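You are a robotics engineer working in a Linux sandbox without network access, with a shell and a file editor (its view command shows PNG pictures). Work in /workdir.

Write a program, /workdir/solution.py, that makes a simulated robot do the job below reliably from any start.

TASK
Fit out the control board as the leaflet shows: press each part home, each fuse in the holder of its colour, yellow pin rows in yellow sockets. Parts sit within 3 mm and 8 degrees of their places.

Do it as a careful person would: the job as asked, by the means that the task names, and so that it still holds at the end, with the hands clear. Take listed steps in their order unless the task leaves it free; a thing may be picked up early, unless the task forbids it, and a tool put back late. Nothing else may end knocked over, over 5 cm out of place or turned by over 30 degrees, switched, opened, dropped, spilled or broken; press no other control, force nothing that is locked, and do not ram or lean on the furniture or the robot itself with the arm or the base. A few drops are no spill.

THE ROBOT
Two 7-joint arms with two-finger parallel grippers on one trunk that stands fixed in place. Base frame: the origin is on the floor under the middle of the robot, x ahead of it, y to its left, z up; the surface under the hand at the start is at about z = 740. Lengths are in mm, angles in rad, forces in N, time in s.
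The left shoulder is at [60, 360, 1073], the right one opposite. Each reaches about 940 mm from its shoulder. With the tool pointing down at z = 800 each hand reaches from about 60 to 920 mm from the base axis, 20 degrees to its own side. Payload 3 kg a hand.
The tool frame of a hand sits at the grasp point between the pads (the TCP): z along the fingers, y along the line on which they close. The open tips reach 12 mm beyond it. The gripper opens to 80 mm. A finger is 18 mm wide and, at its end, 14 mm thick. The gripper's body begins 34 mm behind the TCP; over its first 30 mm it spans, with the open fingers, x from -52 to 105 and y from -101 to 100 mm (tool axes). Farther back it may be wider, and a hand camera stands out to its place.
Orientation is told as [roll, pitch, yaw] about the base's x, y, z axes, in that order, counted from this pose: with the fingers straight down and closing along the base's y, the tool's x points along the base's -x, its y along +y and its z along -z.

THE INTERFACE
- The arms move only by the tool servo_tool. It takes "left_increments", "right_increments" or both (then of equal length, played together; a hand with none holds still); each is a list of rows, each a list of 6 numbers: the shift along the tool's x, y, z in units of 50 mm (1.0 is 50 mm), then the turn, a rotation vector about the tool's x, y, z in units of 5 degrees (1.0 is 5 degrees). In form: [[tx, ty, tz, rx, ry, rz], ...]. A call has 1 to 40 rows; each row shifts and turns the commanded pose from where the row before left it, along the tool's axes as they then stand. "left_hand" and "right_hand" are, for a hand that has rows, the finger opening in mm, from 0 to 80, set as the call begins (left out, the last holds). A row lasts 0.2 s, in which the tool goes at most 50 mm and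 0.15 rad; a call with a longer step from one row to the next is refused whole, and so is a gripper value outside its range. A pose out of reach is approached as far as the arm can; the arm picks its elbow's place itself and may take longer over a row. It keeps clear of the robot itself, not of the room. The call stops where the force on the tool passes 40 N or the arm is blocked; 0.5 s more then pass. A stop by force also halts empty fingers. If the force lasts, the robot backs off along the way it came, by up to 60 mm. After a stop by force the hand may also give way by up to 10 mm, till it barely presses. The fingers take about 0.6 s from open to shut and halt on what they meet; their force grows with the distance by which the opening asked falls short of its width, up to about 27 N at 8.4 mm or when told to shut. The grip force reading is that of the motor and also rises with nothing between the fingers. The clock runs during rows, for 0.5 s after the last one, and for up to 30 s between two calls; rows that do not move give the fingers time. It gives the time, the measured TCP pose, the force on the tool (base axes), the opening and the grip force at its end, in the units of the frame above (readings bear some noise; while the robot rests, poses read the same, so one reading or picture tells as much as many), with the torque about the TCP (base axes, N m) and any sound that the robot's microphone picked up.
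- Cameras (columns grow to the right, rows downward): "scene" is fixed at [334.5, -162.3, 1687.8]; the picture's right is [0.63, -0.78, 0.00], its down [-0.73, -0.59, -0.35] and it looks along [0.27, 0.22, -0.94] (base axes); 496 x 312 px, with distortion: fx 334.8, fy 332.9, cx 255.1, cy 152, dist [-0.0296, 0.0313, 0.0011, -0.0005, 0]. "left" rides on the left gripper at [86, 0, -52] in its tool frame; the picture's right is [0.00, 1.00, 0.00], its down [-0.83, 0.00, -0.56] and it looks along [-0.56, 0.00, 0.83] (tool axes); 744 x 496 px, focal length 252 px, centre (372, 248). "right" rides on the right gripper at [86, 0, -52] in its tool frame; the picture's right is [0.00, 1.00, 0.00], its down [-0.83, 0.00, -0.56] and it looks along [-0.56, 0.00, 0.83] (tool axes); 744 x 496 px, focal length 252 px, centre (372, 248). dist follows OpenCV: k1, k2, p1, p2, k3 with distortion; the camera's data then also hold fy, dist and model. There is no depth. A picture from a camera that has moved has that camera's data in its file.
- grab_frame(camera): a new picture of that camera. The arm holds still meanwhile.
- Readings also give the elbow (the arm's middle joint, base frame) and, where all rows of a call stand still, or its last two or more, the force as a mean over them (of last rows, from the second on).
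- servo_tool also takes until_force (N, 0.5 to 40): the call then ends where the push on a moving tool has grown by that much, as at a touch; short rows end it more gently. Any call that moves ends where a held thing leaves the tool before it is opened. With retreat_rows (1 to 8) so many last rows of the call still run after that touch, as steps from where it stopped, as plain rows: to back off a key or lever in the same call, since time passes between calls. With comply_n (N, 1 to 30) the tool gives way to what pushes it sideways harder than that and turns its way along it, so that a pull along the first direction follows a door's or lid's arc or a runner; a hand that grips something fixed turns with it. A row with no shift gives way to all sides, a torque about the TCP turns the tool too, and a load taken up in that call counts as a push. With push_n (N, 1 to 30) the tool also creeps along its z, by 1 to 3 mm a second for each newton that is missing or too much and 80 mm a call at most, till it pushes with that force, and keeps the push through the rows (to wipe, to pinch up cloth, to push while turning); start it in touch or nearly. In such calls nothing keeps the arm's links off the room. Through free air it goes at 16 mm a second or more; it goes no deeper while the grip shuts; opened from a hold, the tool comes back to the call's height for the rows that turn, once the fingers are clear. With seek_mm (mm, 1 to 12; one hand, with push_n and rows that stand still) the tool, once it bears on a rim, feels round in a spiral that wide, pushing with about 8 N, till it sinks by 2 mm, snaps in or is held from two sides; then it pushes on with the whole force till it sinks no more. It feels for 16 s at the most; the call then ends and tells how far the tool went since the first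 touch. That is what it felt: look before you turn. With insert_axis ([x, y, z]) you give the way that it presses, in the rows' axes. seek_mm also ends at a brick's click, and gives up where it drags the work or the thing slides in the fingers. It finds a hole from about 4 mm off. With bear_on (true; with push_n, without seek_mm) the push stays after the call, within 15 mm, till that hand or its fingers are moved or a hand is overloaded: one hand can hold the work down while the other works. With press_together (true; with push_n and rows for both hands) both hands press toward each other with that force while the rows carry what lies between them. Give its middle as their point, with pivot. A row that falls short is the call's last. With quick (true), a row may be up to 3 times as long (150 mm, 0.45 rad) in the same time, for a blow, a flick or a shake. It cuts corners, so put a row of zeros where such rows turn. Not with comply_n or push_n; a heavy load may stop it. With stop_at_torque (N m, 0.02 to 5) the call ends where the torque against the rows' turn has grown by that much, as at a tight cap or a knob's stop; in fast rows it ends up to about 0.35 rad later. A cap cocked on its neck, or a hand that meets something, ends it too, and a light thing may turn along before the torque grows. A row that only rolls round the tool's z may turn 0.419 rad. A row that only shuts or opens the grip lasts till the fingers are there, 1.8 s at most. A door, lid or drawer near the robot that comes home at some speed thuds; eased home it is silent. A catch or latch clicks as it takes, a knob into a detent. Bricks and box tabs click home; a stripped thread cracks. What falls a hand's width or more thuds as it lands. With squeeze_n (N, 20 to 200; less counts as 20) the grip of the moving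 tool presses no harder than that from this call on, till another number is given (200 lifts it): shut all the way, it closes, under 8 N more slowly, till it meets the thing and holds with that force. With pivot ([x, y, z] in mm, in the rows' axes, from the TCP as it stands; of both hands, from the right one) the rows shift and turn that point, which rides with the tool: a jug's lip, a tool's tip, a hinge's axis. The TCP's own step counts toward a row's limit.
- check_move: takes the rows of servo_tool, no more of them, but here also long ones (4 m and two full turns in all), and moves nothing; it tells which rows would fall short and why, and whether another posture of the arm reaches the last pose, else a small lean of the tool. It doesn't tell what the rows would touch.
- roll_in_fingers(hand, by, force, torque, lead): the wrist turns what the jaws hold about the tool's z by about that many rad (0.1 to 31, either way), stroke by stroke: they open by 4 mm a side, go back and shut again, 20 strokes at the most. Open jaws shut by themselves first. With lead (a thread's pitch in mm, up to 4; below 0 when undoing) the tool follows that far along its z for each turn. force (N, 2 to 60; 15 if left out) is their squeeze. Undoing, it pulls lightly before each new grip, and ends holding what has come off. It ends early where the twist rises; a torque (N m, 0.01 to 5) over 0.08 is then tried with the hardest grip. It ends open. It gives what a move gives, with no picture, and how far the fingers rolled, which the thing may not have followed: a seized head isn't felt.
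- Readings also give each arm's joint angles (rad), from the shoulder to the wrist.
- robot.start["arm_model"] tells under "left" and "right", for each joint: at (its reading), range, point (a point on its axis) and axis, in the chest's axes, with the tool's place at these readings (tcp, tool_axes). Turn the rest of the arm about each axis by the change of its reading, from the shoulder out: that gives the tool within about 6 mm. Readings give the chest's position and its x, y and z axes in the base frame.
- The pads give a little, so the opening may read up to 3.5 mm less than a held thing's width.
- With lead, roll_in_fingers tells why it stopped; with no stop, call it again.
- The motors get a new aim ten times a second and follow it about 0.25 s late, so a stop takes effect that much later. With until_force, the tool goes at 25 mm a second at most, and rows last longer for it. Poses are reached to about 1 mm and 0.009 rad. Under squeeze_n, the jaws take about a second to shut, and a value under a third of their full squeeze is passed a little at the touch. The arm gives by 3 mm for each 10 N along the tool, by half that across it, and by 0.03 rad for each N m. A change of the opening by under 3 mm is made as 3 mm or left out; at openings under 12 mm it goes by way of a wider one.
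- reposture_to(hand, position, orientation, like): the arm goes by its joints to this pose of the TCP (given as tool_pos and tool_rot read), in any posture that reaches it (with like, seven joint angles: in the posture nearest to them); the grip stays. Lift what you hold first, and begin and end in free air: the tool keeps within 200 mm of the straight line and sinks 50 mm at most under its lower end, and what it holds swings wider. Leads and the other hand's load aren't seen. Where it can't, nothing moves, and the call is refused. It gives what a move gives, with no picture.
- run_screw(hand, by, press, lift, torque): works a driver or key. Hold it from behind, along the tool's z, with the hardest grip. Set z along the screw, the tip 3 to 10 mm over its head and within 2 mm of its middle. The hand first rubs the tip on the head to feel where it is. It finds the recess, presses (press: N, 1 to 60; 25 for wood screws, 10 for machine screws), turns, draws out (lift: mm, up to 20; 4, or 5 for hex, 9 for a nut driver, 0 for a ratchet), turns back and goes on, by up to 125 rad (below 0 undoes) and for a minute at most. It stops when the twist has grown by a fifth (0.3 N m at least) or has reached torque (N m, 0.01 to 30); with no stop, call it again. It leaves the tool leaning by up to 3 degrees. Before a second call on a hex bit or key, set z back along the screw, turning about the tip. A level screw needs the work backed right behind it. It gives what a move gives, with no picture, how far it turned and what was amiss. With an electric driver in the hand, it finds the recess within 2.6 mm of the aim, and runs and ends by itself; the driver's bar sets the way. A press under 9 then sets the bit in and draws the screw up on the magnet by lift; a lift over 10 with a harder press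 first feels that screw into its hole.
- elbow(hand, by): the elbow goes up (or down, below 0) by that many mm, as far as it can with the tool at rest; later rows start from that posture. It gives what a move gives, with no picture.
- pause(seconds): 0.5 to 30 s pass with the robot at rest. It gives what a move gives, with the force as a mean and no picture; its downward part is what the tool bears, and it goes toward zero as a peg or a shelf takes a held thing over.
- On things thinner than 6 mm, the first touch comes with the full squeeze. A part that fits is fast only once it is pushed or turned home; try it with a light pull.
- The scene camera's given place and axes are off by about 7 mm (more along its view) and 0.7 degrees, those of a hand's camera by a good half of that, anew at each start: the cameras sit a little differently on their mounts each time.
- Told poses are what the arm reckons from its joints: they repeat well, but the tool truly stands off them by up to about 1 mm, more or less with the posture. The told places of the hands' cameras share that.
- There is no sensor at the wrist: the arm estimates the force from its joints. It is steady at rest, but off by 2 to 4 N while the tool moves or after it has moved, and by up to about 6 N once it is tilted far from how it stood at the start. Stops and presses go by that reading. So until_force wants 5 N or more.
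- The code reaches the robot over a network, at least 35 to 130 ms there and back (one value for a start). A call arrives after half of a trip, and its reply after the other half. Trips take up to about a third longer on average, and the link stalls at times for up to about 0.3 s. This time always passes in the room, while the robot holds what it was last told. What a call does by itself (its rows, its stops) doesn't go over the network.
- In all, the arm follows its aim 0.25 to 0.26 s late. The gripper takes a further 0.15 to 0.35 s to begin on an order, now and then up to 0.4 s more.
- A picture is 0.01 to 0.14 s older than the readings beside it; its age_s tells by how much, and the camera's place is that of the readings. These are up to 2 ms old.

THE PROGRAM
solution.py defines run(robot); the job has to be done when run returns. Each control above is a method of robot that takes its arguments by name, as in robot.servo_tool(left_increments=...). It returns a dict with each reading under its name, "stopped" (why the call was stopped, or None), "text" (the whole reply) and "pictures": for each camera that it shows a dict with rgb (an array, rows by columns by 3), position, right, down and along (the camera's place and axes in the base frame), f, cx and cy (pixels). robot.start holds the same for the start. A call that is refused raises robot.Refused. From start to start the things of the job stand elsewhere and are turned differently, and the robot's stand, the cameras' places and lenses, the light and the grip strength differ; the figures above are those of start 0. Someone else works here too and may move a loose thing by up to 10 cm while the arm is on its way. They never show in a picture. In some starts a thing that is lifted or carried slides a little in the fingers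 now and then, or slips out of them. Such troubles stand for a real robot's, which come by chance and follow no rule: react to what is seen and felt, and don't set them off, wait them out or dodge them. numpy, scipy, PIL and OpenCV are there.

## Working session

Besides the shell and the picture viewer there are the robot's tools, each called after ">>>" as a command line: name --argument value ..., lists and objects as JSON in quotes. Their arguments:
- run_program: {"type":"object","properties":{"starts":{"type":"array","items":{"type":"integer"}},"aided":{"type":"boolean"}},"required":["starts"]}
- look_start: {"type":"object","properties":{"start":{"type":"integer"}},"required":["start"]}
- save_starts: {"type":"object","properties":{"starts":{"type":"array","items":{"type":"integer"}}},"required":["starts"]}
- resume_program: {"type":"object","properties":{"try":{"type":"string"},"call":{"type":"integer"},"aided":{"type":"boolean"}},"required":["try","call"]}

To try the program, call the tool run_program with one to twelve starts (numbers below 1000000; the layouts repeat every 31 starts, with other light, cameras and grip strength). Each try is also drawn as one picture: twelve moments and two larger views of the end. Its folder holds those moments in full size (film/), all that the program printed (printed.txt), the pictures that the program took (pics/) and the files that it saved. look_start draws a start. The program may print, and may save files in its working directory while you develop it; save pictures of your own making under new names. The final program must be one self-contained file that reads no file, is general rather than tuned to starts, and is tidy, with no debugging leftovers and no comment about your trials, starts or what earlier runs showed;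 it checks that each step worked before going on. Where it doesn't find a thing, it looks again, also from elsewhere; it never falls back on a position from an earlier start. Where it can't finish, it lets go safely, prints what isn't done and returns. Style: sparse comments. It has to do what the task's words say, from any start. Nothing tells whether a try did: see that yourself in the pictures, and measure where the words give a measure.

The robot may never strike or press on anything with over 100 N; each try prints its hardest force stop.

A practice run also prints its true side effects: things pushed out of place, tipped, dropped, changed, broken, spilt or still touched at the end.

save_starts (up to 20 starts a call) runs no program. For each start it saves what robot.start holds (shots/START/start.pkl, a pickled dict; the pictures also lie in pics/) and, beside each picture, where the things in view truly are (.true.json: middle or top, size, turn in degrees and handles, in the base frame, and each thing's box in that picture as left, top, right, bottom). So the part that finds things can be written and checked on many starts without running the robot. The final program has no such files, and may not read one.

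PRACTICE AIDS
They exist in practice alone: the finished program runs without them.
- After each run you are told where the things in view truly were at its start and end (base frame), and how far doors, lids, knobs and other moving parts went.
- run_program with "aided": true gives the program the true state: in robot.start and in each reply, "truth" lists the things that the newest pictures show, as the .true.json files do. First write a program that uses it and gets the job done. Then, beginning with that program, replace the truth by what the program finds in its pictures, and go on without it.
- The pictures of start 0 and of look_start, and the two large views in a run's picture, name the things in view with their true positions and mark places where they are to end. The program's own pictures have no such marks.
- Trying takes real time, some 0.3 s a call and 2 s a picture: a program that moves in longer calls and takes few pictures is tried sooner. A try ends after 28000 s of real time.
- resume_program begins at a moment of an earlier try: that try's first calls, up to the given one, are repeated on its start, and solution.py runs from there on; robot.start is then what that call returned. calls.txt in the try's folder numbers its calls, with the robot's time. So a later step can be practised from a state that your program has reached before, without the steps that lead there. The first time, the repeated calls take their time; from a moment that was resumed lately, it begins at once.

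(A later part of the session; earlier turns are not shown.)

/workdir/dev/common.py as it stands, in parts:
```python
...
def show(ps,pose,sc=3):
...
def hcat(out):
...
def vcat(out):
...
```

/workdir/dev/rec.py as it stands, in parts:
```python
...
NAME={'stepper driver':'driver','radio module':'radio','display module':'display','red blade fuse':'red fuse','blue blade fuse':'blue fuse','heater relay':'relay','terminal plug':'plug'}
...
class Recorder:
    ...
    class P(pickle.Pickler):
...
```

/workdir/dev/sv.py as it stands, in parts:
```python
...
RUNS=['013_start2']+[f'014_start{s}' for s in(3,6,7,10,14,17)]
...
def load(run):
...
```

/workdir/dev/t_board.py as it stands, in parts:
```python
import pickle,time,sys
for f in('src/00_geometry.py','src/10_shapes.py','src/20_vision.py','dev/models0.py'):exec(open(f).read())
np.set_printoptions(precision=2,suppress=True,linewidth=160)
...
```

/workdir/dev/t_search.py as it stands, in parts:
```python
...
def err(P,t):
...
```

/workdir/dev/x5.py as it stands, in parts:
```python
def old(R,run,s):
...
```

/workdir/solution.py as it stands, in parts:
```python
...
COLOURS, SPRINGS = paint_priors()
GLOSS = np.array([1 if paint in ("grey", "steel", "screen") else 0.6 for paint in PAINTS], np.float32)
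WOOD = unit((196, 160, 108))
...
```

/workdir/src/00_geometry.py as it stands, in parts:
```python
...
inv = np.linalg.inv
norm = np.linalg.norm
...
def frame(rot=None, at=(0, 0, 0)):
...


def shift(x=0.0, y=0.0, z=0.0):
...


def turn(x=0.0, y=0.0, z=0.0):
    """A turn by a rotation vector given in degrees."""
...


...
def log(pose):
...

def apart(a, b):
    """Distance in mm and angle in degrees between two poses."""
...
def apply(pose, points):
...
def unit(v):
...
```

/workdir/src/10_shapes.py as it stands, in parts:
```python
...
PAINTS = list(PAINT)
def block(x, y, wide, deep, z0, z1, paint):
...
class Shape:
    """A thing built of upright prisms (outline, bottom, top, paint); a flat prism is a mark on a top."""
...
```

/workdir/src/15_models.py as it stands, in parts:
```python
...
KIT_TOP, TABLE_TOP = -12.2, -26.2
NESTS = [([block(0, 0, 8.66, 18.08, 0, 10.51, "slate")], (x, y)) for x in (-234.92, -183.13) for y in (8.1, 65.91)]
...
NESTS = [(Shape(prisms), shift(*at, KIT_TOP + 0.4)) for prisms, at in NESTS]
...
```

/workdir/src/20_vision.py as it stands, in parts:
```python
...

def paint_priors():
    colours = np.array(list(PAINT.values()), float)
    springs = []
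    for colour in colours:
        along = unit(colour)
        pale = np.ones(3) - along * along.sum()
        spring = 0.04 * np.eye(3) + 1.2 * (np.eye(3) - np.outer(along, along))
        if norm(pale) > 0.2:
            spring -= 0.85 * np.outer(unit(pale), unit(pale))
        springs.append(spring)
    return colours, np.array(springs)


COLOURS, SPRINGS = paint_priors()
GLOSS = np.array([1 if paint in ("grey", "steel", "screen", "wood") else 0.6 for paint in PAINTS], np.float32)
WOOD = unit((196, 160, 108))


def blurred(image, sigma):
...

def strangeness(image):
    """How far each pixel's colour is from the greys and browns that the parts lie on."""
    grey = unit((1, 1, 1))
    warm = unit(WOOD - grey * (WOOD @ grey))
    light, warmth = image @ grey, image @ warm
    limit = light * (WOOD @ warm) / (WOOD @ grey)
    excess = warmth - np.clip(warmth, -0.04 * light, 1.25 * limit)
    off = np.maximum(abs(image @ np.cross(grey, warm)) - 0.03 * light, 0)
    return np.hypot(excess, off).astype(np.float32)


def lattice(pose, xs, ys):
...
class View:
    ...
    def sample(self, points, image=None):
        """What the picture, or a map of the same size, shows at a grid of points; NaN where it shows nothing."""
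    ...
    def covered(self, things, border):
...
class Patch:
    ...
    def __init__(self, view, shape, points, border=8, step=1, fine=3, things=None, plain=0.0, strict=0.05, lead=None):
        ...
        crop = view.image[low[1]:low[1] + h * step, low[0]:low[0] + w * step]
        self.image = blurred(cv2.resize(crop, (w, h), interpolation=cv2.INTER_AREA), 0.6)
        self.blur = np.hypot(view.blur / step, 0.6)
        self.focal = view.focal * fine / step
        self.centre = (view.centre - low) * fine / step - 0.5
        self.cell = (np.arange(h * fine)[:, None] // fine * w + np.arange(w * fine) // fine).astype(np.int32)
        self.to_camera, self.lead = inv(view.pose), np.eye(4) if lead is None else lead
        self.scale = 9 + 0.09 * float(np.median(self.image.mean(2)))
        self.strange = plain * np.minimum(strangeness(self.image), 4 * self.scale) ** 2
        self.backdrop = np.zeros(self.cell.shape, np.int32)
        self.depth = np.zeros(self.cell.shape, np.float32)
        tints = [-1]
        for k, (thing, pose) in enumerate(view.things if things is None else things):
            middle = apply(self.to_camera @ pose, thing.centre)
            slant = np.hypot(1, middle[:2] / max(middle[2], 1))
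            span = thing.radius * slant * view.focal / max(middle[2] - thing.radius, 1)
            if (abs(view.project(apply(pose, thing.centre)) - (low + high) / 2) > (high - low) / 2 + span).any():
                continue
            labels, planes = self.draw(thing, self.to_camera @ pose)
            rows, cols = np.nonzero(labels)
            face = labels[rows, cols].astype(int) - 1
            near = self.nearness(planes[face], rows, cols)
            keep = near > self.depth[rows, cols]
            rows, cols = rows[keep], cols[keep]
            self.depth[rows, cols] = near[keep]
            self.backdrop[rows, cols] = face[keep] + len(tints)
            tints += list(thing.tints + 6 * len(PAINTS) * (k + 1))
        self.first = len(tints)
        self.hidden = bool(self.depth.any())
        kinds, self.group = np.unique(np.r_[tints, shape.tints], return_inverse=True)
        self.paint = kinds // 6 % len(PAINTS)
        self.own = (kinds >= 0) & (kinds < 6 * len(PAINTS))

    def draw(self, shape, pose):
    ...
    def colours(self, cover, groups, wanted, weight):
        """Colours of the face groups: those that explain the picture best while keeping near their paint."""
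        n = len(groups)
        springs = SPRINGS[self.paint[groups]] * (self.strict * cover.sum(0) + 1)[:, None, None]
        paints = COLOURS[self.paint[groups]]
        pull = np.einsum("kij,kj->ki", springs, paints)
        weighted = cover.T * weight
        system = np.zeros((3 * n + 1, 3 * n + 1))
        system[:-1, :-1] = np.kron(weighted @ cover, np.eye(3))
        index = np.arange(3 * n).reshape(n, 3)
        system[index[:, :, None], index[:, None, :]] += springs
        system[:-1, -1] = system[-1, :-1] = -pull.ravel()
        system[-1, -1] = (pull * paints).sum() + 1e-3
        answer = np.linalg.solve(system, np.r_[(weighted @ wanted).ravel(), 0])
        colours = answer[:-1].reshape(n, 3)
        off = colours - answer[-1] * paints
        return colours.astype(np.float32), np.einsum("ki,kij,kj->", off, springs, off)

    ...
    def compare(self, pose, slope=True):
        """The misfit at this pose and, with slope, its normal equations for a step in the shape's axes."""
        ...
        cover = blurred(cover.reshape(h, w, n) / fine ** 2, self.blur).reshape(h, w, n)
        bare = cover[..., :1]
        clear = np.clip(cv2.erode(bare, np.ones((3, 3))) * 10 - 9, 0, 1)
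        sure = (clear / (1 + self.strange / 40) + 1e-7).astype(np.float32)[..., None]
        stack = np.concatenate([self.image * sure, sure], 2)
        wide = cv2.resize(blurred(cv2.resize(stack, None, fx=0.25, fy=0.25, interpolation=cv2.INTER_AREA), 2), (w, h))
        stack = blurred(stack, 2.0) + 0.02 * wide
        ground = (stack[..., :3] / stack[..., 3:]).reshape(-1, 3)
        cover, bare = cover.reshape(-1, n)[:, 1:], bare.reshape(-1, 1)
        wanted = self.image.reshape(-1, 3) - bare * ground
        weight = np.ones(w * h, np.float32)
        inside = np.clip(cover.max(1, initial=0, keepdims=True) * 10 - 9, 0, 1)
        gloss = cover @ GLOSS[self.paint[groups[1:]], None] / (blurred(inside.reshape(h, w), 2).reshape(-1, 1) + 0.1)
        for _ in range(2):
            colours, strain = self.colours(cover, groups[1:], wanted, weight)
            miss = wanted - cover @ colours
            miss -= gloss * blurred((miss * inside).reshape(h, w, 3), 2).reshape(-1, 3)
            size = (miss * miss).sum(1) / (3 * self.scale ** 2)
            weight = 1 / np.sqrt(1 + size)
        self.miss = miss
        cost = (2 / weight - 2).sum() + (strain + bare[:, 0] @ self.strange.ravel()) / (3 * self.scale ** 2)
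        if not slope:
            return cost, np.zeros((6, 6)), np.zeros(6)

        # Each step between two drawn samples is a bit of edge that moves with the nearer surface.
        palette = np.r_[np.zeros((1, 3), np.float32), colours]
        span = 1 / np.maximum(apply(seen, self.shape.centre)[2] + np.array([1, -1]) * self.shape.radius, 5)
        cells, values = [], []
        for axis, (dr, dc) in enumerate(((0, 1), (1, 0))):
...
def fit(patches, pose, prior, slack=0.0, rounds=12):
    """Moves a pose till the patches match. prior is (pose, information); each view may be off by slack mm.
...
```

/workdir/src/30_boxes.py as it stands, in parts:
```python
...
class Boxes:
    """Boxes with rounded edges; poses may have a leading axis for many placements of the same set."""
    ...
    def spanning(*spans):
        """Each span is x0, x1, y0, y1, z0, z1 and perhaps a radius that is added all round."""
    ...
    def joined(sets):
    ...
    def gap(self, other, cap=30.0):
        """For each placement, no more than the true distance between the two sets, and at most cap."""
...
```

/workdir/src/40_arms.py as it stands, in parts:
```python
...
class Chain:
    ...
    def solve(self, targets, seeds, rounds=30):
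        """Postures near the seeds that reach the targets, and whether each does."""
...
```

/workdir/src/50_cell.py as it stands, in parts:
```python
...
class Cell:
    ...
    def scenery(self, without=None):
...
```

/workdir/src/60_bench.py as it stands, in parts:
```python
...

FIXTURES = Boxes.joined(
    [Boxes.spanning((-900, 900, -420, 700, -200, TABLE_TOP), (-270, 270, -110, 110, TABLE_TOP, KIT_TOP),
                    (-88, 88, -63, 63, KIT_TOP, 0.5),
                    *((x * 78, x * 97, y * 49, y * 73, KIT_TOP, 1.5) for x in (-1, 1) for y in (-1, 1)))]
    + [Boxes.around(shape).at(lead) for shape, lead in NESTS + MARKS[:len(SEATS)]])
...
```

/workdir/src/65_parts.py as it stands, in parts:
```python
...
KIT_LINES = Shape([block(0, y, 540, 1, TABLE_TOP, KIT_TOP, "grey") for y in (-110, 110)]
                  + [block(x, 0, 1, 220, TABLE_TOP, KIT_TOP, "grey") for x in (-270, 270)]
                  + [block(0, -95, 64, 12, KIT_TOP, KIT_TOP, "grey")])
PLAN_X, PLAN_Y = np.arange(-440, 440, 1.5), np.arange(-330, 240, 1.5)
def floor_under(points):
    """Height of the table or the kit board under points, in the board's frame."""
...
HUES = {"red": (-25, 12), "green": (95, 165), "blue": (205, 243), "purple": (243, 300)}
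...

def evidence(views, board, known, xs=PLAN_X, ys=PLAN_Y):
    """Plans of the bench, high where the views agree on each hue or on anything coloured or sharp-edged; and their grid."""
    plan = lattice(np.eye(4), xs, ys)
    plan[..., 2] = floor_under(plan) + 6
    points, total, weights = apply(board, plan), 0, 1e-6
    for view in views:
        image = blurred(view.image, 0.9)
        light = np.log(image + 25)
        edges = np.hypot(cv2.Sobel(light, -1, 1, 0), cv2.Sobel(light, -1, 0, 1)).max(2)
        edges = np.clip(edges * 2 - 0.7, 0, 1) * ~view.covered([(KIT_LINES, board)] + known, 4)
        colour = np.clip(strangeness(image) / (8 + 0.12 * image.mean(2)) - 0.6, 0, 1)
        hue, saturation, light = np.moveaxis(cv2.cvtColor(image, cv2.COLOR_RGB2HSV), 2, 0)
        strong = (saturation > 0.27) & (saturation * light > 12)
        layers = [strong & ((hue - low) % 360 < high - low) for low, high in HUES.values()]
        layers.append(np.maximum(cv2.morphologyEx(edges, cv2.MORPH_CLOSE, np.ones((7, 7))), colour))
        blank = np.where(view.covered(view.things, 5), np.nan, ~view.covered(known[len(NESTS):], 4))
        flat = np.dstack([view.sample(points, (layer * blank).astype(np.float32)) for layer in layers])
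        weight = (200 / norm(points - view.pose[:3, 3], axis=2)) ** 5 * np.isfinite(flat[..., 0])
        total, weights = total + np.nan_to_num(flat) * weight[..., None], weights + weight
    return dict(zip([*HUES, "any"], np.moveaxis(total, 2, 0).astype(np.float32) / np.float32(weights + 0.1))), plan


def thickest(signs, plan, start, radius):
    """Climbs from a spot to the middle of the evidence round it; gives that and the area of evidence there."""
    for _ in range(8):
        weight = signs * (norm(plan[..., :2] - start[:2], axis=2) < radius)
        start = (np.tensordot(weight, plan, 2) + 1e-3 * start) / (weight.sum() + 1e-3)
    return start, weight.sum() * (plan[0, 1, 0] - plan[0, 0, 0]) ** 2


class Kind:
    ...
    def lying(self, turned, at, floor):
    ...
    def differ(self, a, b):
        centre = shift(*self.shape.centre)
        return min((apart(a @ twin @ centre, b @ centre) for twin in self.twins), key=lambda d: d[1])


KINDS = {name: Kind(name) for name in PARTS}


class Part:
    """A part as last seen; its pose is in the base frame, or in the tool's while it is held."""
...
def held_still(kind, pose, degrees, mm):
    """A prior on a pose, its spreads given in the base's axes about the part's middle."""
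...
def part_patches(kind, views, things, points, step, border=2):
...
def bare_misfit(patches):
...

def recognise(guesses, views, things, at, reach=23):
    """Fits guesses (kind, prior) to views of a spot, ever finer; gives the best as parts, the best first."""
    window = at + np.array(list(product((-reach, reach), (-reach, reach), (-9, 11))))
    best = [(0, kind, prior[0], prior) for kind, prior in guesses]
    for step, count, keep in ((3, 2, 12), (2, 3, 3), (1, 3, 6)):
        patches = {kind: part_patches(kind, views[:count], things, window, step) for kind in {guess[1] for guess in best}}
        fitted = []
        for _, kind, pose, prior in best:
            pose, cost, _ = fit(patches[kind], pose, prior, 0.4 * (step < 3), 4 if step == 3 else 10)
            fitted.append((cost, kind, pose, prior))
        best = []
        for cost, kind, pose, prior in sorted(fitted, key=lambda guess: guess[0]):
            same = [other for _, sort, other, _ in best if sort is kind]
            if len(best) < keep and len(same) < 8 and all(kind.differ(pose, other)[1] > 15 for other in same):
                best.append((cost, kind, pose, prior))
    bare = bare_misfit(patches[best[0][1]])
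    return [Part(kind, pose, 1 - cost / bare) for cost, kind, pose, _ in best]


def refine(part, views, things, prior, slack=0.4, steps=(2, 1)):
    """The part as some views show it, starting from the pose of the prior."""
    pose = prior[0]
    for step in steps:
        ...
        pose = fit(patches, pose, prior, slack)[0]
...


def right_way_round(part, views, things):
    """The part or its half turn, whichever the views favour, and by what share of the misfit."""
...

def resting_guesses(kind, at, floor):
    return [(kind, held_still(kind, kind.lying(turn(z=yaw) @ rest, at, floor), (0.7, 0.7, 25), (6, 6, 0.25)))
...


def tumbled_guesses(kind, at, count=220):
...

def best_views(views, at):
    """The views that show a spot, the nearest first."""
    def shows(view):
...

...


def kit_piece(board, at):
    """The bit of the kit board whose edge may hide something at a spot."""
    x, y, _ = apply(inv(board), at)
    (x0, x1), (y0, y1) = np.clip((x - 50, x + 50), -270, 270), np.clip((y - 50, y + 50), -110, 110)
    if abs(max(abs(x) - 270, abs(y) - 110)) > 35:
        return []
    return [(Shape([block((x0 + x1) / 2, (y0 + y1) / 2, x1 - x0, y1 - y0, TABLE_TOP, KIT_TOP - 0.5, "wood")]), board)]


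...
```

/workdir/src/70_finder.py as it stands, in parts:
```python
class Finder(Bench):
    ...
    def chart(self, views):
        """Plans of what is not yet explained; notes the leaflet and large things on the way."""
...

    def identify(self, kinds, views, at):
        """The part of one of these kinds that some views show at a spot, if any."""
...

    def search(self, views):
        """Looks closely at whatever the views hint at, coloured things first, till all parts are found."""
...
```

View /workdir/v/a.png

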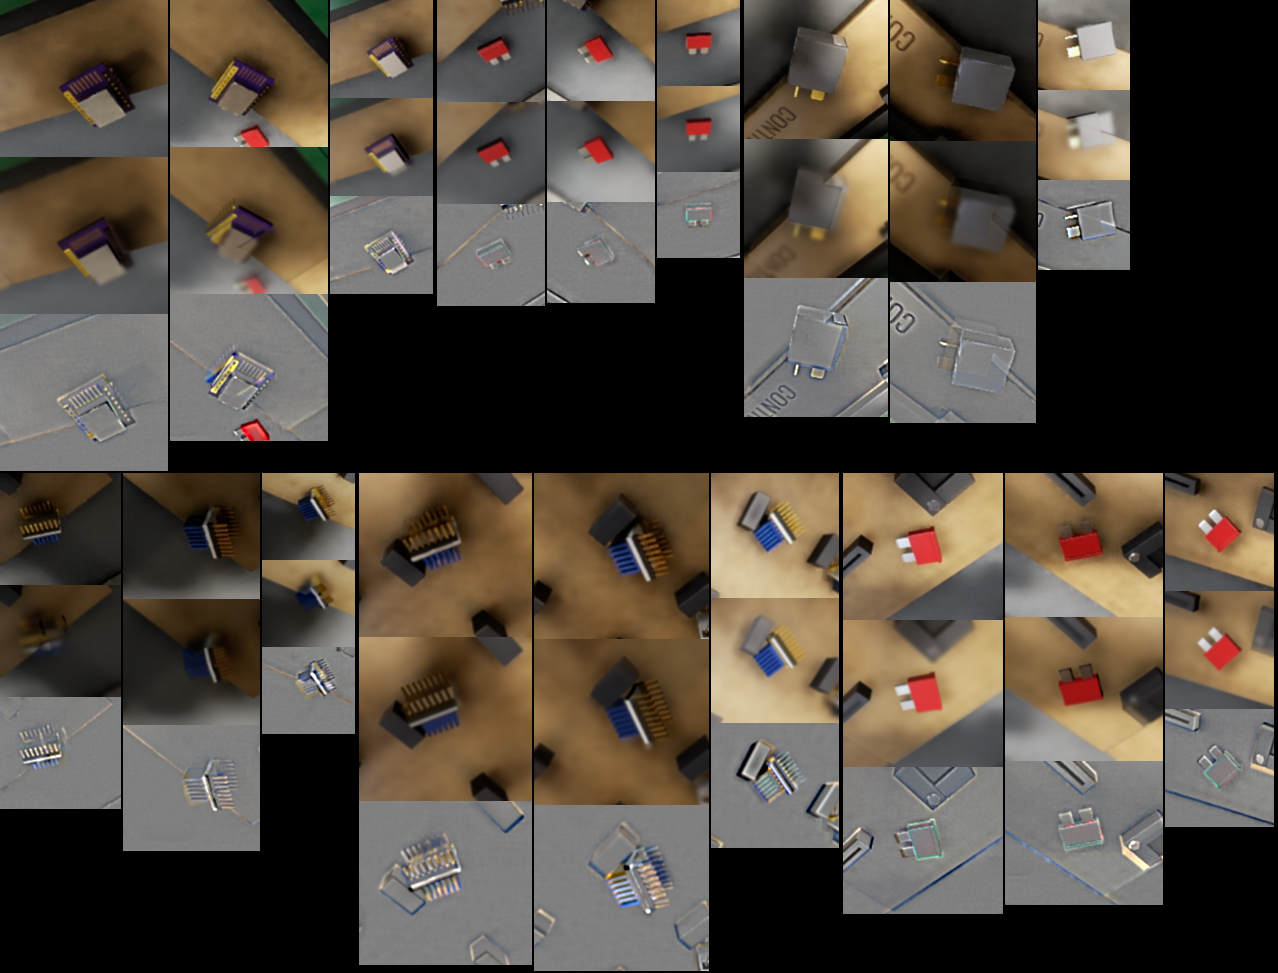

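```bash
cd /workdir && export OMP_NUM_THREADS=1 && python3 - <<'EOF'
p='src/20_vision.py';t=open(p).read()
t=t.replace('''            self.backdrop[rows, cols] = face[keep] + len(tints)
''','''            self.backdrop[rows, cols] = (face[keep] + len(tints)) * (PAINTS[thing.tints[0] // 6] != "wood")
''').replace('("grey", "steel", "screen", "wood")','("grey", "steel", "screen")')
t=t.replace("gloss = cover @ GLOSS[self.paint[groups[1:]], None] / (","gloss = cover @ self.gloss[groups[1:], None] / (")
t=t.replace("        self.own = (kinds >= 0) & (kinds < 6 * len(PAINTS))\n","        self.gloss = GLOSS[self.paint] if step < 3 else np.maximum(GLOSS[self.paint] * 2 - 1.2, 0)\n")
open(p,'w').write(t)
p='src/65_parts.py';t=open(p).read()
a=t.index('def recognise');b=t.index('def refine')
t=t[:a]+'''def recognise(guesses, views, things, at, oddness, reach=23):
    """Fits guesses (kind, prior) to views of a spot, ever finer; gives the best as parts, the best first.

    oddness tells for a kind and its poses by how many mm these float or sink into the bench."""
    window = at + np.array(list(product((-reach, reach), (-reach, reach), (-9, 11))))
    best = [(0, kind, prior[0], prior) for kind, prior in guesses]
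    for step, count, slack, rounds, keep in ((4, 2, 2, 2, 50), (3, 2, 1.5, 6, 10), (2, 3, 0.5, 10, 3), (1, 3, 0.4, 8, 3)):
        fitted = []
        for kind in dict.fromkeys(guess[1] for guess in best):
            patches = part_patches(kind, views[:count], things, window, step)
            fits = [(*fit(patches, pose, prior, slack, rounds)[:2], prior) for _, sort, pose, prior in best if sort is kind]
            bare, odd = bare_misfit(patches), oddness(kind, np.array([pose for pose, _, _ in fits]))
            odd = np.maximum(odd - 2 * slack - 0.5, 0) * 0.03
            fitted += [(1 - cost / bare - fine, kind, pose, prior) for (pose, cost, prior), fine in zip(fits, odd)]
        best = []
        for gain, kind, pose, prior in sorted(fitted, key=lambda guess: -guess[0]):
            if len(best) < keep and not any(sort is kind and kind.alike(pose, other) for _, sort, other, _ in best):
                best.append((gain, kind, pose, prior))
    return [Part(kind, pose, gain) for gain, kind, pose, _ in best]


'''+t[b:]
t=t.replace('''        return min((apart(a @ twin @ centre, b @ centre) for twin in self.twins), key=lambda d: d[1])
''','''        return min((apart(a @ twin @ centre, b @ centre) for twin in self.twins), key=lambda d: d[1])

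    def alike(self, a, b):
        return norm(apply(a - b, self.shape.centre)) < 3 and any(
            ((a @ twin)[:3, :3] * b[:3, :3]).sum() > 2.96 for twin in self.twins)
''')
a=t.index('def evidence');b=t.index('def thickest')
t=t[:a]+'''def telltales(view, board, known):
    """Maps of a picture, by hue, and for anything coloured or sharp-edged; known things are left out."""
    image = blurred(view.image, 0.9)
    light = np.log(image + 25)
    edges = np.hypot(cv2.Sobel(light, -1, 1, 0), cv2.Sobel(light, -1, 0, 1)).max(2)
    edges = np.clip(edges * 2 - 0.7, 0, 1) * ~view.covered([(KIT_LINES, board)] + known, 4)
    colour = np.clip(strangeness(image) / (8 + 0.12 * image.mean(2)) - 0.6, 0, 1)
    hue, saturation, light = np.moveaxis(cv2.cvtColor(image, cv2.COLOR_RGB2HSV), 2, 0)
    strong = (saturation > 0.27) & (saturation * light > 12)
    layers = {name: strong & ((hue - low) % 360 < high - low) for name, (low, high) in HUES.items()}
    layers["any"] = np.maximum(cv2.morphologyEx(edges, cv2.MORPH_CLOSE, np.ones((7, 7))), colour)
    blank = np.where(view.covered(view.things, 5), np.nan, ~view.covered(known[len(NESTS):], 4))
    return {name: (layer * blank).astype(np.float32) for name, layer in layers.items()}


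def evidence(views, board, known):
    """The telltale maps of many views merged into plans of the bench, and the plans' grid."""
    plan = lattice(np.eye(4), PLAN_X, PLAN_Y)
    plan[..., 2] = floor_under(plan) + 6
    points, totals, weights = apply(board, plan), dict.fromkeys([*HUES, "any"], 0), 0.1
    for view in views:
        flat = {name: view.sample(points, layer) for name, layer in telltales(view, board, known).items()}
        weight = (200 / norm(points - view.pose[:3, 3], axis=2)) ** 5 * np.isfinite(flat["any"])
        totals, weights = {name: totals[name] + np.nan_to_num(flat[name]) * weight for name in flat}, weights + weight
    return {name: (total / weights).astype(np.float32) for name, total in totals.items()}, plan


def pinpoint(views, layers, at, radius):
    """Where the lines of sight to the middle of a sign meet near a spot; None if no view shows the sign."""
    steps, system, pull, seen = np.arange(-45, 45.0), np.eye(3) * 0.01, at * 0.01, False
    grid = lattice(shift(*at), steps, steps)
    for view, layer in zip(views, layers):
        place, area = thickest(np.nan_to_num(view.sample(grid, layer)), grid, at, radius)
        if area > 15:
            ray = unit(place - view.pose[:3, 3])
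            across = np.eye(3) - np.outer(ray, ray)
            system, pull, seen = system + across, pull + across @ place, True
    return np.linalg.solve(system, pull) if seen else None


'''+t[b:]
open(p,'w').write(t)
p='src/70_finder.py';t=open(p).read()
a=t.index('    def identify');b=t.index('    def search')
t=t[:a]+'''    def oddness(self, kind, poses):
        boxes = kind.boxes.at(poses)
        return np.maximum(-boxes.gap(FLOORS.at(self.board)), boxes.gap(self.scenery()))

    def identify(self, kinds, views, at):
        """The part of one of these kinds that some views show at a spot, if any."""
        things, guesses, places = self.things(), [], []
        signs = [telltales(view, self.board, things) for view in views[:3]]
        for kind in kinds:
            place = pinpoint(views, [layers[kind.hue] for layers in signs], at, kind.shape.radius + 4)
            if place is not None:
                around = apply(inv(self.board), place) + np.array(list(product((-14, 14), (-14, 14), (0,))))
                floors = np.unique(floor_under(around)) + self.board[2, 3]
                place[2] = np.clip(place[2], floors[0] + 4, floors[-1] + 14)
                places.append(place)
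                guesses += tumbled_guesses(kind, place)
                guesses += [guess for floor in floors for guess in resting_guesses(kind, place, floor)]
        if guesses:
            at = np.mean(places, 0)
            things += kit_piece(self.board, at)
            part = right_way_round(recognise(guesses, views, things, at, self.oddness)[0], views, things)[0]
            return part if part.gain > (0.02 if part.kind.hue == "any" else 0.08) else None

'''+t[b:]
open(p,'w').write(t)
p='src/60_bench.py';t=open(p).read()
t=t.replace('''FIXTURES = Boxes.joined(
    [Boxes.spanning((-900, 900, -420, 700, -200, TABLE_TOP), (-270, 270, -110, 110, TABLE_TOP, KIT_TOP),
                    (-88, 88, -63, 63, KIT_TOP, 0.5),
                    *((x * 78, x * 97, y * 49, y * 73, KIT_TOP, 1.5) for x in (-1, 1) for y in (-1, 1)))]''','''FLOORS = Boxes.spanning((-900, 900, -420, 700, -200, TABLE_TOP), (-270, 270, -110, 110, -200, KIT_TOP),
                        (-88, 88, -63, 63, -200, 0))
FIXTURES = Boxes.joined(
    [FLOORS, Boxes.spanning(*((x * 78, x * 97, y * 49, y * 73, KIT_TOP, 1.5) for x in (-1, 1) for y in (-1, 1)))]''')
open(p,'w').write(t)
EOF
cat > dev/t_ident.py <<'EOF'
exec(open('/workdir/dev/t_search.py').read().split('def one')[0])
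want=sys.argv[1].split(',') if sys.argv[1:] else list(KINDS)
def one(r):
    b,vs,cl=load(r);S,plan=b.chart(vs);out=[];seen=[]
    for t in b.truth:
        c=np.array(t['centre'],float);k=KINDS[NAME[t['name']]]
        if k.name not in want or any(norm(c-s)<5 for s in seen):continue
        seen.append(c);at=apply(b.board,thickest(S[k.hue],plan,apply(inv(b.board),c),17)[0]);at[2]=b.board[2,3]+floor_under(apply(inv(b.board),at))+6
        V=best_views([v for v in cl if norm(np.array(v.t['centre'])-c)<5][:2],at)+best_views(vs,at);t0=time.time();keep=[];old=recognise
        def spy(*a):keep.append((a[3],old(*a)));return keep[-1][1]
        globals()['recognise']=spy;P=b.identify([k],V,at);globals()['recognise']=old;at,res=keep[0];P=P or res[0];e=err(P,t)
        if e[0]>2.5 or max(e[1:])>5 or P.gain<.1:print(r[4:],k.name,c,t['tilt'],at-c,'%.1fs'%(time.time()-t0),*['%.2f%s'%(p.gain,np.round(err(p,t)).astype(int)) for p in [P]+res[1:]],flush=True)
        out.append((k.name,P.pose,P.gain,e,t,time.time()-t0))
    return out
if __name__=='__main__':
    with Pool(2) as p:res=p.map(one,RUNS,1)
    if not sys.argv[1:]:pickle.dump([[o[:5] for o in r] for r in res],open('dev/poses.pkl','wb'))
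    for n in want:print(n,np.percentile([o[2] for r in res for o in r if o[0]==n],[0,25,50,100]),np.median([(*o[3],o[5]) for r in res for o in r if o[0]==n],0))
EOF
time timeout 560 python3 dev/t_ident.py
```

```text
start3 driver [838.  33. 750.] 105 [0.98 7.23 2.79] 4.5s 0.12[ 11  15 116] 0.12[ 6 20  0] 0.12[ 6 21  0]
start3 radio [775. 259. 763.] 12 [-0.96 -5.57 -4.68] 6.9s 0.11[ 3 10  3] -0.01[14 86  2] -0.02[10 72  0]
start2 radio [754.  43. 761.] 0 [-7.43 -0.04  1.03] 6.7s 0.00[ 14  57 137] -0.01[ 11  57 171] -0.02[ 11  57 177]
start2 display [763. 251. 754.] 25 [-0.05  0.92 -8.18] 5.6s -0.21[ 7 24  5] -0.22[ 7 24 78] -0.23[  7  24 101]
start3 relay [598.  72. 762.] 90 [ 1.62 -2.95  6.32] 6.9s -0.01[ 9 13  0] -0.01[5 0 0] -0.03[5 0 0]
start2 relay [ 725. -274.  748.] 90 [-24.77   2.15   2.28] 6.5s 0.52[ 28   0 114] 0.52[28  0 64] 0.50[28  1  0]
start2 plug [ 694. -269.  752.] 142 [ 0.38 -0.83 -0.26] 6.7s 0.50[ 2  6 18] 0.49[ 2 52  0] 0.46[ 4 31 93]
start6 display [ 762. -144.  754.] 26 [-4.47 -1.07 -2.54] 7.2s 0.18[  2   5 178] 0.12[1 5 0] -0.04[13 16 97]
start6 relay [551. -62. 762.] 90 [ -8.22   1.07 -17.52] 5.7s -0.12[ 6  0 89] -0.14[ 6  0 91] -0.18[5 1 0]
start7 relay [ 762. -238.  751.] 90 [ 1.57  2.29 -7.26] 5.0s -0.04[0 0 0] -0.14[0 0 0] -0.58[1 0 0]
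start10 radio [796. 184. 747.] 180 [-3.14  1.78  0.15] 5.1s 0.42[1 7 1] 0.41[  2   7 178] 0.23[ 2 43  0]
start14 blue fuse [532. -94. 749.] 88 [0.   3.91 3.17] 4.5s 0.36[6 0 0] 0.33[ 6 54 13] 0.27[ 4  2 86]
start17 driver [728. 242. 751.] 0 [ 0.24 -0.14  7.68] 7.3s 0.06[  4  21 172] 0.02[ 4 37  5] 0.01[  4  45 176]
driver [0.06 0.28 0.4  0.71] [0.75 0.44 0.   6.85]
radio [0.   0.22 0.42 0.69] [1.51 1.34 1.16 5.16]
red fuse [0.4  0.71 0.76 0.85] [0.94 1.45 0.52 4.01]
blue fuse [0.36 0.63 0.68 0.89] [0.86 2.13 0.25 5.26]
relay [-0.12 -0.03  0.12  0.52] [0.87 0.25 0.41 5.76]
display [-0.21  0.24  0.59  0.91] [1.38 0.88 1.05 5.72]
plug [0.5  0.68 0.75 0.9 ] [0.88 1.51 0.36 5.79]
real	4m51.684s
user	8m32.587s
sys	0m1.349s
```

```bash
cd /workdir && export OMP_NUM_THREADS=1 && cat > dev/mk_true.py <<'EOF'
exec(open('/workdir/dev/t_search.py').read().split('def one')[0])
old=pickle.load(open('dev/poses.pkl','rb'))
def one(i):
    r=RUNS[i];b,vs,cl=load(r);out=[]
    for n,pose,g,e,t in old[i]:
        k=KINDS[n];c=np.array(t['centre'],float)
        if e[0]>2.5 or max(e[1:])>5:
            V=best_views([v for v in cl if norm(np.array(v.t['centre'])-c)<5][:2],c)+best_views(vs,c);th=b.things()+kit_piece(b.board,c)
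            G=[frame(p[0][:3,:3],c)@shift(*-k.shape.centre) for _,p in tumbled_guesses(k,c,20000)];G=[(max(err(Part(k,p),t)[1:]),j) for j,p in enumerate(G)],G
            cand=[]
            for e_,j in sorted(G[0])[:300]:
                p=G[1][j]
                if e_<7 and all(apart(p,q)[1]>14 for q in cand):cand.append(p)
            R=[refine(Part(k,p),V[:3],th,held_still(k,p,5,.4),steps=(3,2,1)) for p in cand];R=[p for p in R if max(err(p,t)[1:])<6] or R
            P=max(R,key=lambda p:p.gain);pose,g,e=P.pose,P.gain,err(P,t);print(r,n,len(cand),'%.2f'%g,np.array(e))
        out.append((n,pose,g,e,t))
    return out
with Pool(2) as p:pickle.dump(p.map(one,range(7),1),open('dev/true.pkl','wb'))
EOF
python3 dev/mk_true.py; cat > dev/t1.py <<'EOF'
exec(open('/workdir/dev/sv.py').read())
T=pickle.load(open('dev/true.pkl','rb'));o=[]
for i,n,c in((0,'radio',None),(0,'display',None),(1,'relay',None),(2,'relay',None),(3,'relay',None),(6,'driver',(728,242))):
    b,vs,cl=load(RUNS[i]);n,pose,g,e,t=[x for x in T[i] if x[0]==n and (c is None or x[4]['centre'][1]==c[1])][0];k=KINDS[n];c=np.array(t['centre'],float)
    V=best_views([v for v in cl if norm(np.array(v.t['centre'])-c)<5][:2],c);th=b.things()+kit_piece(b.board,c);s=''
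    for step in(4,3,2,1):
        ps=part_patches(k,V,th,c+np.array(list(product((-23,23),(-23,23),(-9,11)))),step)
        def dec(p,pose):
            c=p.compare(pose,False)[0];m=(2*np.sqrt(1+(p.miss**2).sum(1)/3/p.scale**2)-2).sum();return np.array([m,c-m])
        s+=' | %s %s'%(sum(dec(p,None) for p in ps).round(),sum(dec(p,pose) for p in ps).round())
        if step==2:o.append(show(ps,pose,2.4))
    print(n,s)
cv2.imwrite('v/a.png',vcat([hcat(o[:3]),hcat(o[3:])]))
EOF
python3 dev/t1.py
```

```text
013_start2 radio 1 0.49 [0.98 1.72 0.11]
013_start2 display 10 0.66 [0.46 0.94 0.8 ]
013_start2 relay 126 0.15 [0.49 0.48 0.92]
013_start2 plug 13 0.81 [0.32 3.22 0.66]
014_start6 display 10 0.65 [0.5  0.48 0.28]
014_start6 relay 126 0.15 [0.65 1.77 0.53]
014_start17 driver 1 0.48 [0.42 3.5  0.28]
014_start3 driver 107 0.26 [0.54 2.28 0.  ]
014_start3 radio 5 0.28 [1.4  3.55 1.03]
014_start3 relay 126 0.24 [0.44 0.63 0.41]
014_start10 radio 1 0.54 [0.32 3.4  0.18]
014_start14 blue fuse 118 0.79 [0.56 0.97 0.  ]
radio  | [734. 177.] [586. 203.] | [1178.  339.] [879. 361.] | [2276.  855.] [1614.  851.] | [6425. 3770.] [5190. 2982.]
display  | [1048.   84.] [690.  84.] | [1661.  175.] [981. 151.] | [3049.  452.] [1438.  360.] | [8463. 2040.] [4032.  814.]
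relay  | [1048.   86.] [1126.   96.] | [1502.  160.] [1569.  171.] | [2388.  391.] [2221.  404.] | [6210. 1724.] [5672. 1518.]
relay  | [722.  77.] [759.  86.] | [993. 144.] [1003.  152.] | [1503.  352.] [1460.  355.] | [3880. 1514.] [3935. 1362.]
relay  | [508.   6.] [544.  74.] | [647.  12.] [689. 127.] | [979.  34.] [927. 271.] | [2020.  164.] [2034.  405.]
driver  | [893.  72.] [896.  75.] | [1202.  144.] [1263.  113.] | [1927.  373.] [1962.  233.] | [5834. 1781.] [4604.  636.]
```

View /workdir/v/a.png

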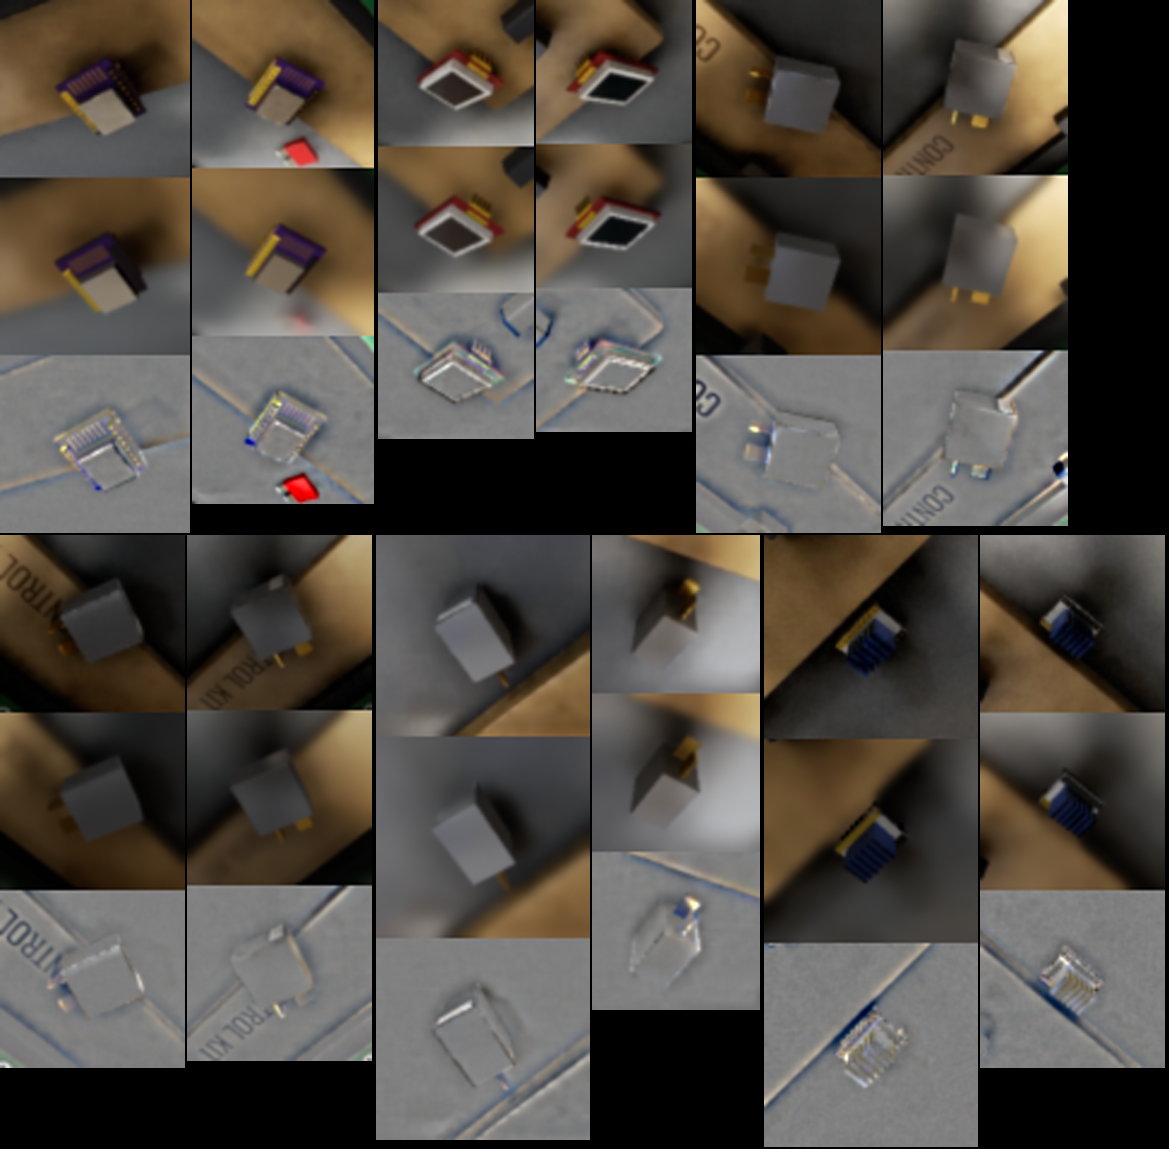

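```bash
cd /workdir && export OMP_NUM_THREADS=1 && cat > dev/t1.py <<'EOF'
exec(open('/workdir/dev/sv.py').read())
grey=unit((1,1,1));warm=unit(WOOD-grey*(WOOD@grey));k=(WOOD@warm)/(WOOD@grey);W=[];Tb=[]
for r in RUNS:
    b,vs,cl=load(r);w=[];tb=[]
    for v in cl:
        im=blurred(v.image,1);im[v.covered(v.things+b.things(),6)]=np.nan;c=apply(inv(b.board),v.t['centre'])
        P=lattice(np.eye(4),np.arange(-45,45,3)+c[0],np.arange(-45,45,3)+c[1]);P[...,2]=floor_under(P);d=np.maximum(abs(P[...,0])-270,abs(P[...,1])-110)
        ok=np.min([norm(P[...,:2]-apply(inv(b.board),t['centre'])[:2],axis=2) for t in b.truth],0)>28
        f=v.sample(apply(b.board,P),im);q=(f@warm)/(f@grey)/k;w+=list(q[ok&(d<-5)]);tb+=list(q[ok&(d>15)&(P[...,1]<135)])
    print(r,np.nanpercentile(w,[.5,3,50,97,99.5]),np.nanpercentile(tb,[.5,3,50,97,99.5]))
EOF
python3 dev/t1.py
```

```text
013_start2 [-0.53  0.16  1.02  1.39  1.52] [-0.21 -0.12 -0.02  0.25  0.58]
014_start3 [-0.42  0.11  1.09  1.78  1.97] [-0.32 -0.22  0.09  0.51  0.7 ]
014_start6 [-0.08  0.63  1.27  2.24  2.41] [-0.33 -0.22  0.07  0.4   0.55]
014_start7 [-0.54  0.13  1.02  1.5   2.02] [-0.18 -0.15  0.01  0.15  0.56]
014_start10 [-0.53  0.22  1.03  1.43  1.63] [-0.18 -0.12  0.    0.25  0.41]
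014_start14 [-0.52  0.48  1.07  1.5   2.  ] [-0.25 -0.17  0.02  0.24  1.08]
014_start17 [-0.41 -0.04  1.11  1.55  1.98] [-0.24 -0.15 -0.01  0.23  0.96]
```

```bash
cd /workdir && export OMP_NUM_THREADS=1 && python3 - <<'EOF'
p='src/20_vision.py';t=open(p).read()
t=t.replace('''def strangeness(image):
    """How far each pixel's colour is from the greys and browns that the parts lie on."""''','''def strangeness(image, wooden=0.5):
    """How far each pixel's colour is from that of the grey table (wooden 0), the kit board (1) or either."""''')
t=t.replace("excess = warmth - np.clip(warmth, -0.04 * light, 1.25 * limit)","excess = warmth - np.clip(warmth, np.where(wooden > 0.99, 0.5, -0.25) * limit, np.where(wooden < 0.01, 0.5, 1.9) * limit)")
t=t.replace('''        self.strange = plain * np.minimum(strangeness(self.image), 4 * self.scale) ** 2
''','')
t=t.replace('''(face[keep] + len(tints)) * (PAINTS[thing.tints[0] // 6] != "wood")''','face[keep] + len(tints)')
t=t.replace('("grey", "steel", "screen")','("grey", "steel", "screen", "wood")')
t=t.replace('''        self.gloss = GLOSS[self.paint] if step < 3 else np.maximum(GLOSS[self.paint] * 2 - 1.2, 0)
''','''        self.gloss = GLOSS[self.paint] if step < 3 else np.maximum(GLOSS[self.paint] * 2 - 1.2, 0)
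        self.floor = (self.paint == PAINTS.index("wood")) | (kinds < 0)
        self.gloss[self.floor] = 1
        wood = (self.floor & (kinds > 0))[self.group[self.backdrop]].astype(np.float32)
        wooden = cv2.blur(cv2.resize(wood, (w, h), interpolation=cv2.INTER_AREA), (1 + 6 // step | 1,) * 2)
        self.strange = plain * np.minimum(strangeness(self.image, wooden), 3 * self.scale) ** 2
''')
t=t.replace('''        cover, bare = cover.reshape(-1, n)[:, 1:], bare.reshape(-1, 1)
''','''        uncovered = cover.reshape(-1, n) @ self.floor[groups]
        cover, bare = cover.reshape(-1, n)[:, 1:], bare.reshape(-1, 1)
''').replace("bare[:, 0] @ self.strange.ravel()","uncovered @ self.strange.ravel()")
t=t.replace("springs = SPRINGS[self.paint[groups]] * (self.strict * cover.sum(0) + 1)[:, None, None]","springs = SPRINGS[self.paint[groups]] * (self.strict * cover.sum(0) * ~self.floor[groups] + 1)[:, None, None]")
t=t.replace('''            spring -= 0.85 * np.outer(unit(pale), unit(pale))
''','''            spring -= 0.85 * np.outer(unit(pale), unit(pale))
        else:
            spring -= 0.9 * np.outer(WARM, WARM)
''').replace('''WOOD = unit((196, 160, 108))
''','').replace('''def paint_priors''','''GREY, WOOD = unit((1, 1, 1)), unit((196, 160, 108))
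WARM = unit(WOOD - GREY * (WOOD @ GREY))


def paint_priors''').replace('''    grey = unit((1, 1, 1))
    warm = unit(WOOD - grey * (WOOD @ grey))
''','').replace("image @ grey, image @ warm","image @ GREY, image @ WARM").replace("(WOOD @ warm) / (WOOD @ grey)","(WOOD @ WARM) / (WOOD @ GREY)").replace("np.cross(grey, warm)","np.cross(GREY, WARM)")
t=t.replace("spring -= 0.9 * np.outer(WARM, WARM)","spring -= 0.8 * np.outer(WARM, WARM)")
open(p,'w').write(t)
p='src/65_parts.py';t=open(p).read()
t=t.replace('''    """The bit of the kit board whose edge may hide something at a spot."""''','''    """The bit of the kit board near a spot."""''')
t=t.replace("np.clip((x - 50, x + 50), -270, 270), np.clip((y - 50, y + 50), -110, 110)","np.clip((x - 65, x + 65), -270, 270), np.clip((y - 65, y + 65), -110, 110)").replace("    if abs(max(abs(x) - 270, abs(y) - 110)) > 35:","    if x0 == x1 or y0 == y1:")
t=t.replace('''    return [(Shape([block((x0 + x1) / 2, (y0 + y1) / 2, x1 - x0, y1 - y0, TABLE_TOP, KIT_TOP - 0.5, "wood")]), board)]''','''    return [(Shape([block((x0 + x1) / 2, (y0 + y1) / 2, x1 - x0, y1 - y0, TABLE_TOP, KIT_TOP - 0.3, "wood")]), board)]''')
a=t.index('def resting_guesses');b=t.index('def best_views')
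t=t[:a]+'''def resting_guesses(kind, at, ray, floor):
    """Ways of lying flat on a floor, with the telling hue on a line of sight through a spot."""
    poses = [kind.lying(turn(z=yaw) @ rest, at, floor) for rest in kind.rests for yaw in range(0, 360, 30)]
    poses = [shift(*ray[:2] / ray[2] * (apply(pose, kind.badge)[2] - at[2])) @ pose for pose in poses]
    return [(kind, held_still(kind, pose, (0.7, 0.7, 25), (6, 6, 0.25))) for pose in poses]


def tumbled_guesses(kind, at, ray, floors, count=220):
    """Poses of every tilt, let down along a line of sight through a spot till they meet the floors."""
    k = np.arange(count) + 0.5
    near, far = np.sqrt(k / count), np.sqrt(1 - k / count)
    a, b = 2 * np.pi * k / np.sqrt(2), 2 * np.pi * k / 1.533751168755204
    turns = Rotation.from_quat(np.c_[near * np.sin(a), near * np.cos(a), far * np.sin(b), far * np.cos(b)]).as_matrix()
    poses = np.array([frame(turned, at) @ shift(*-kind.badge) for turned in turns])
    ladder = np.array([shift(*ray / ray[2] * rise) for rise in range(-12, 30, 3)])[:, None] @ poses
    lowest = (kind.boxes.at(ladder).gap(floors, 1) > -1.5).argmax(0)
    return [(kind, held_still(kind, pose, 25, 6)) for pose in ladder[lowest, np.arange(count)]]


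'''+t[b:]
open(p,'w').write(t)
p='src/70_finder.py';t=open(p).read()
t=t.replace('''                place[2] = np.clip(place[2], floors[0] + 4, floors[-1] + 14)
                places.append(place)
                guesses += tumbled_guesses(kind, place)
                guesses += [guess for floor in floors for guess in resting_guesses(kind, place, floor)]''','''                ray = sum(unit(view.pose[:3, 3] - place) for view in views[:2])
                place += ray / ray[2] * (floors.mean() + 8 - place[2])
                places.append(place)
                guesses += tumbled_guesses(kind, place, ray, FLOORS.at(self.board))
                guesses += [guess for floor in floors for guess in resting_guesses(kind, place, ray, floor)]''')
open(p,'w').write(t)
p='dev/t_ident.py';t=open(p).read()
t=t.replace("if k.name not in want or","if not(k.name in want or 'up' in want and k.name=='driver' and (t['tilt']<90 or c[1]==33)) or").replace("for n in want:print","for n in set(want)&set(KINDS):print")
open(p,'w').write(t)
EOF
time timeout 560 python3 dev/t_ident.py radio,display,relay,up
```

```text
start3 driver [838.  33. 750.] 105 [ 6.01  4.95 -1.68] 4.9s 0.09[ 6 19  0] 0.03[ 6 16  0] 0.02[5 1 0]
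start2 radio [754.  43. 761.] 0 [-7.37 -0.03  0.93] 7.2s 0.15[2 6 1] -0.06[ 12  57 165] -0.08[ 12  57 169]
start3 radio [775. 259. 763.] 12 [-3.93 -4.66 -0.68] 7.8s -0.05[15 85  2] -0.08[  9  45 119] -0.09[ 9 46 96]
start2 relay [ 725. -274.  748.] 90 [-27.27   3.13   6.93] 6.1s 0.38[29  0  0] 0.37[29  3  9] 0.37[28  0  0]
start3 relay [598.  72. 762.] 90 [ 5.46 -3.43 -6.68] 5.7s 0.09[5 1 0] 0.08[5 1 0] 0.07[ 6 24  0]
start6 display [ 762. -144.  754.] 26 [-6.49 -1.05  1.48] 6.4s -0.23[ 18  64 114] -0.28[  5   9 163] -0.32[ 18  28 165]
start6 relay [551. -62. 762.] 90 [-12.09   1.27  -6.52] 5.6s 0.14[11  1  0] 0.10[11  0  0] 0.10[11  0  0]
start10 radio [796. 184. 747.] 180 [-3.46  1.77  0.75] 5.6s 0.48[3 6 2] 0.46[2 7 2] 0.35[ 5 39  2]
start7 relay [ 762. -238.  751.] 90 [-0.9   3.34 -3.26] 5.5s -0.18[ 7 89 64] -0.20[  5  50 146] -0.23[  6  13 156]
start10 relay [490. -27. 748.] 90 [-4.01  0.86 -0.25] 5.9s 0.11[10 56 82] 0.03[ 7 50 83] -0.00[ 12  61 112]
display [-0.23  0.37  0.52  0.85] [1.35 0.84 0.9  6.52]
relay [-0.18  0.1   0.14  0.49] [6.72 0.87 0.21 5.89]
radio [-0.05  0.29  0.48  0.68] [1.56 4.84 1.43 5.59]
real	1m29.221s
user	2m34.217s
sys	0m0.924s
```

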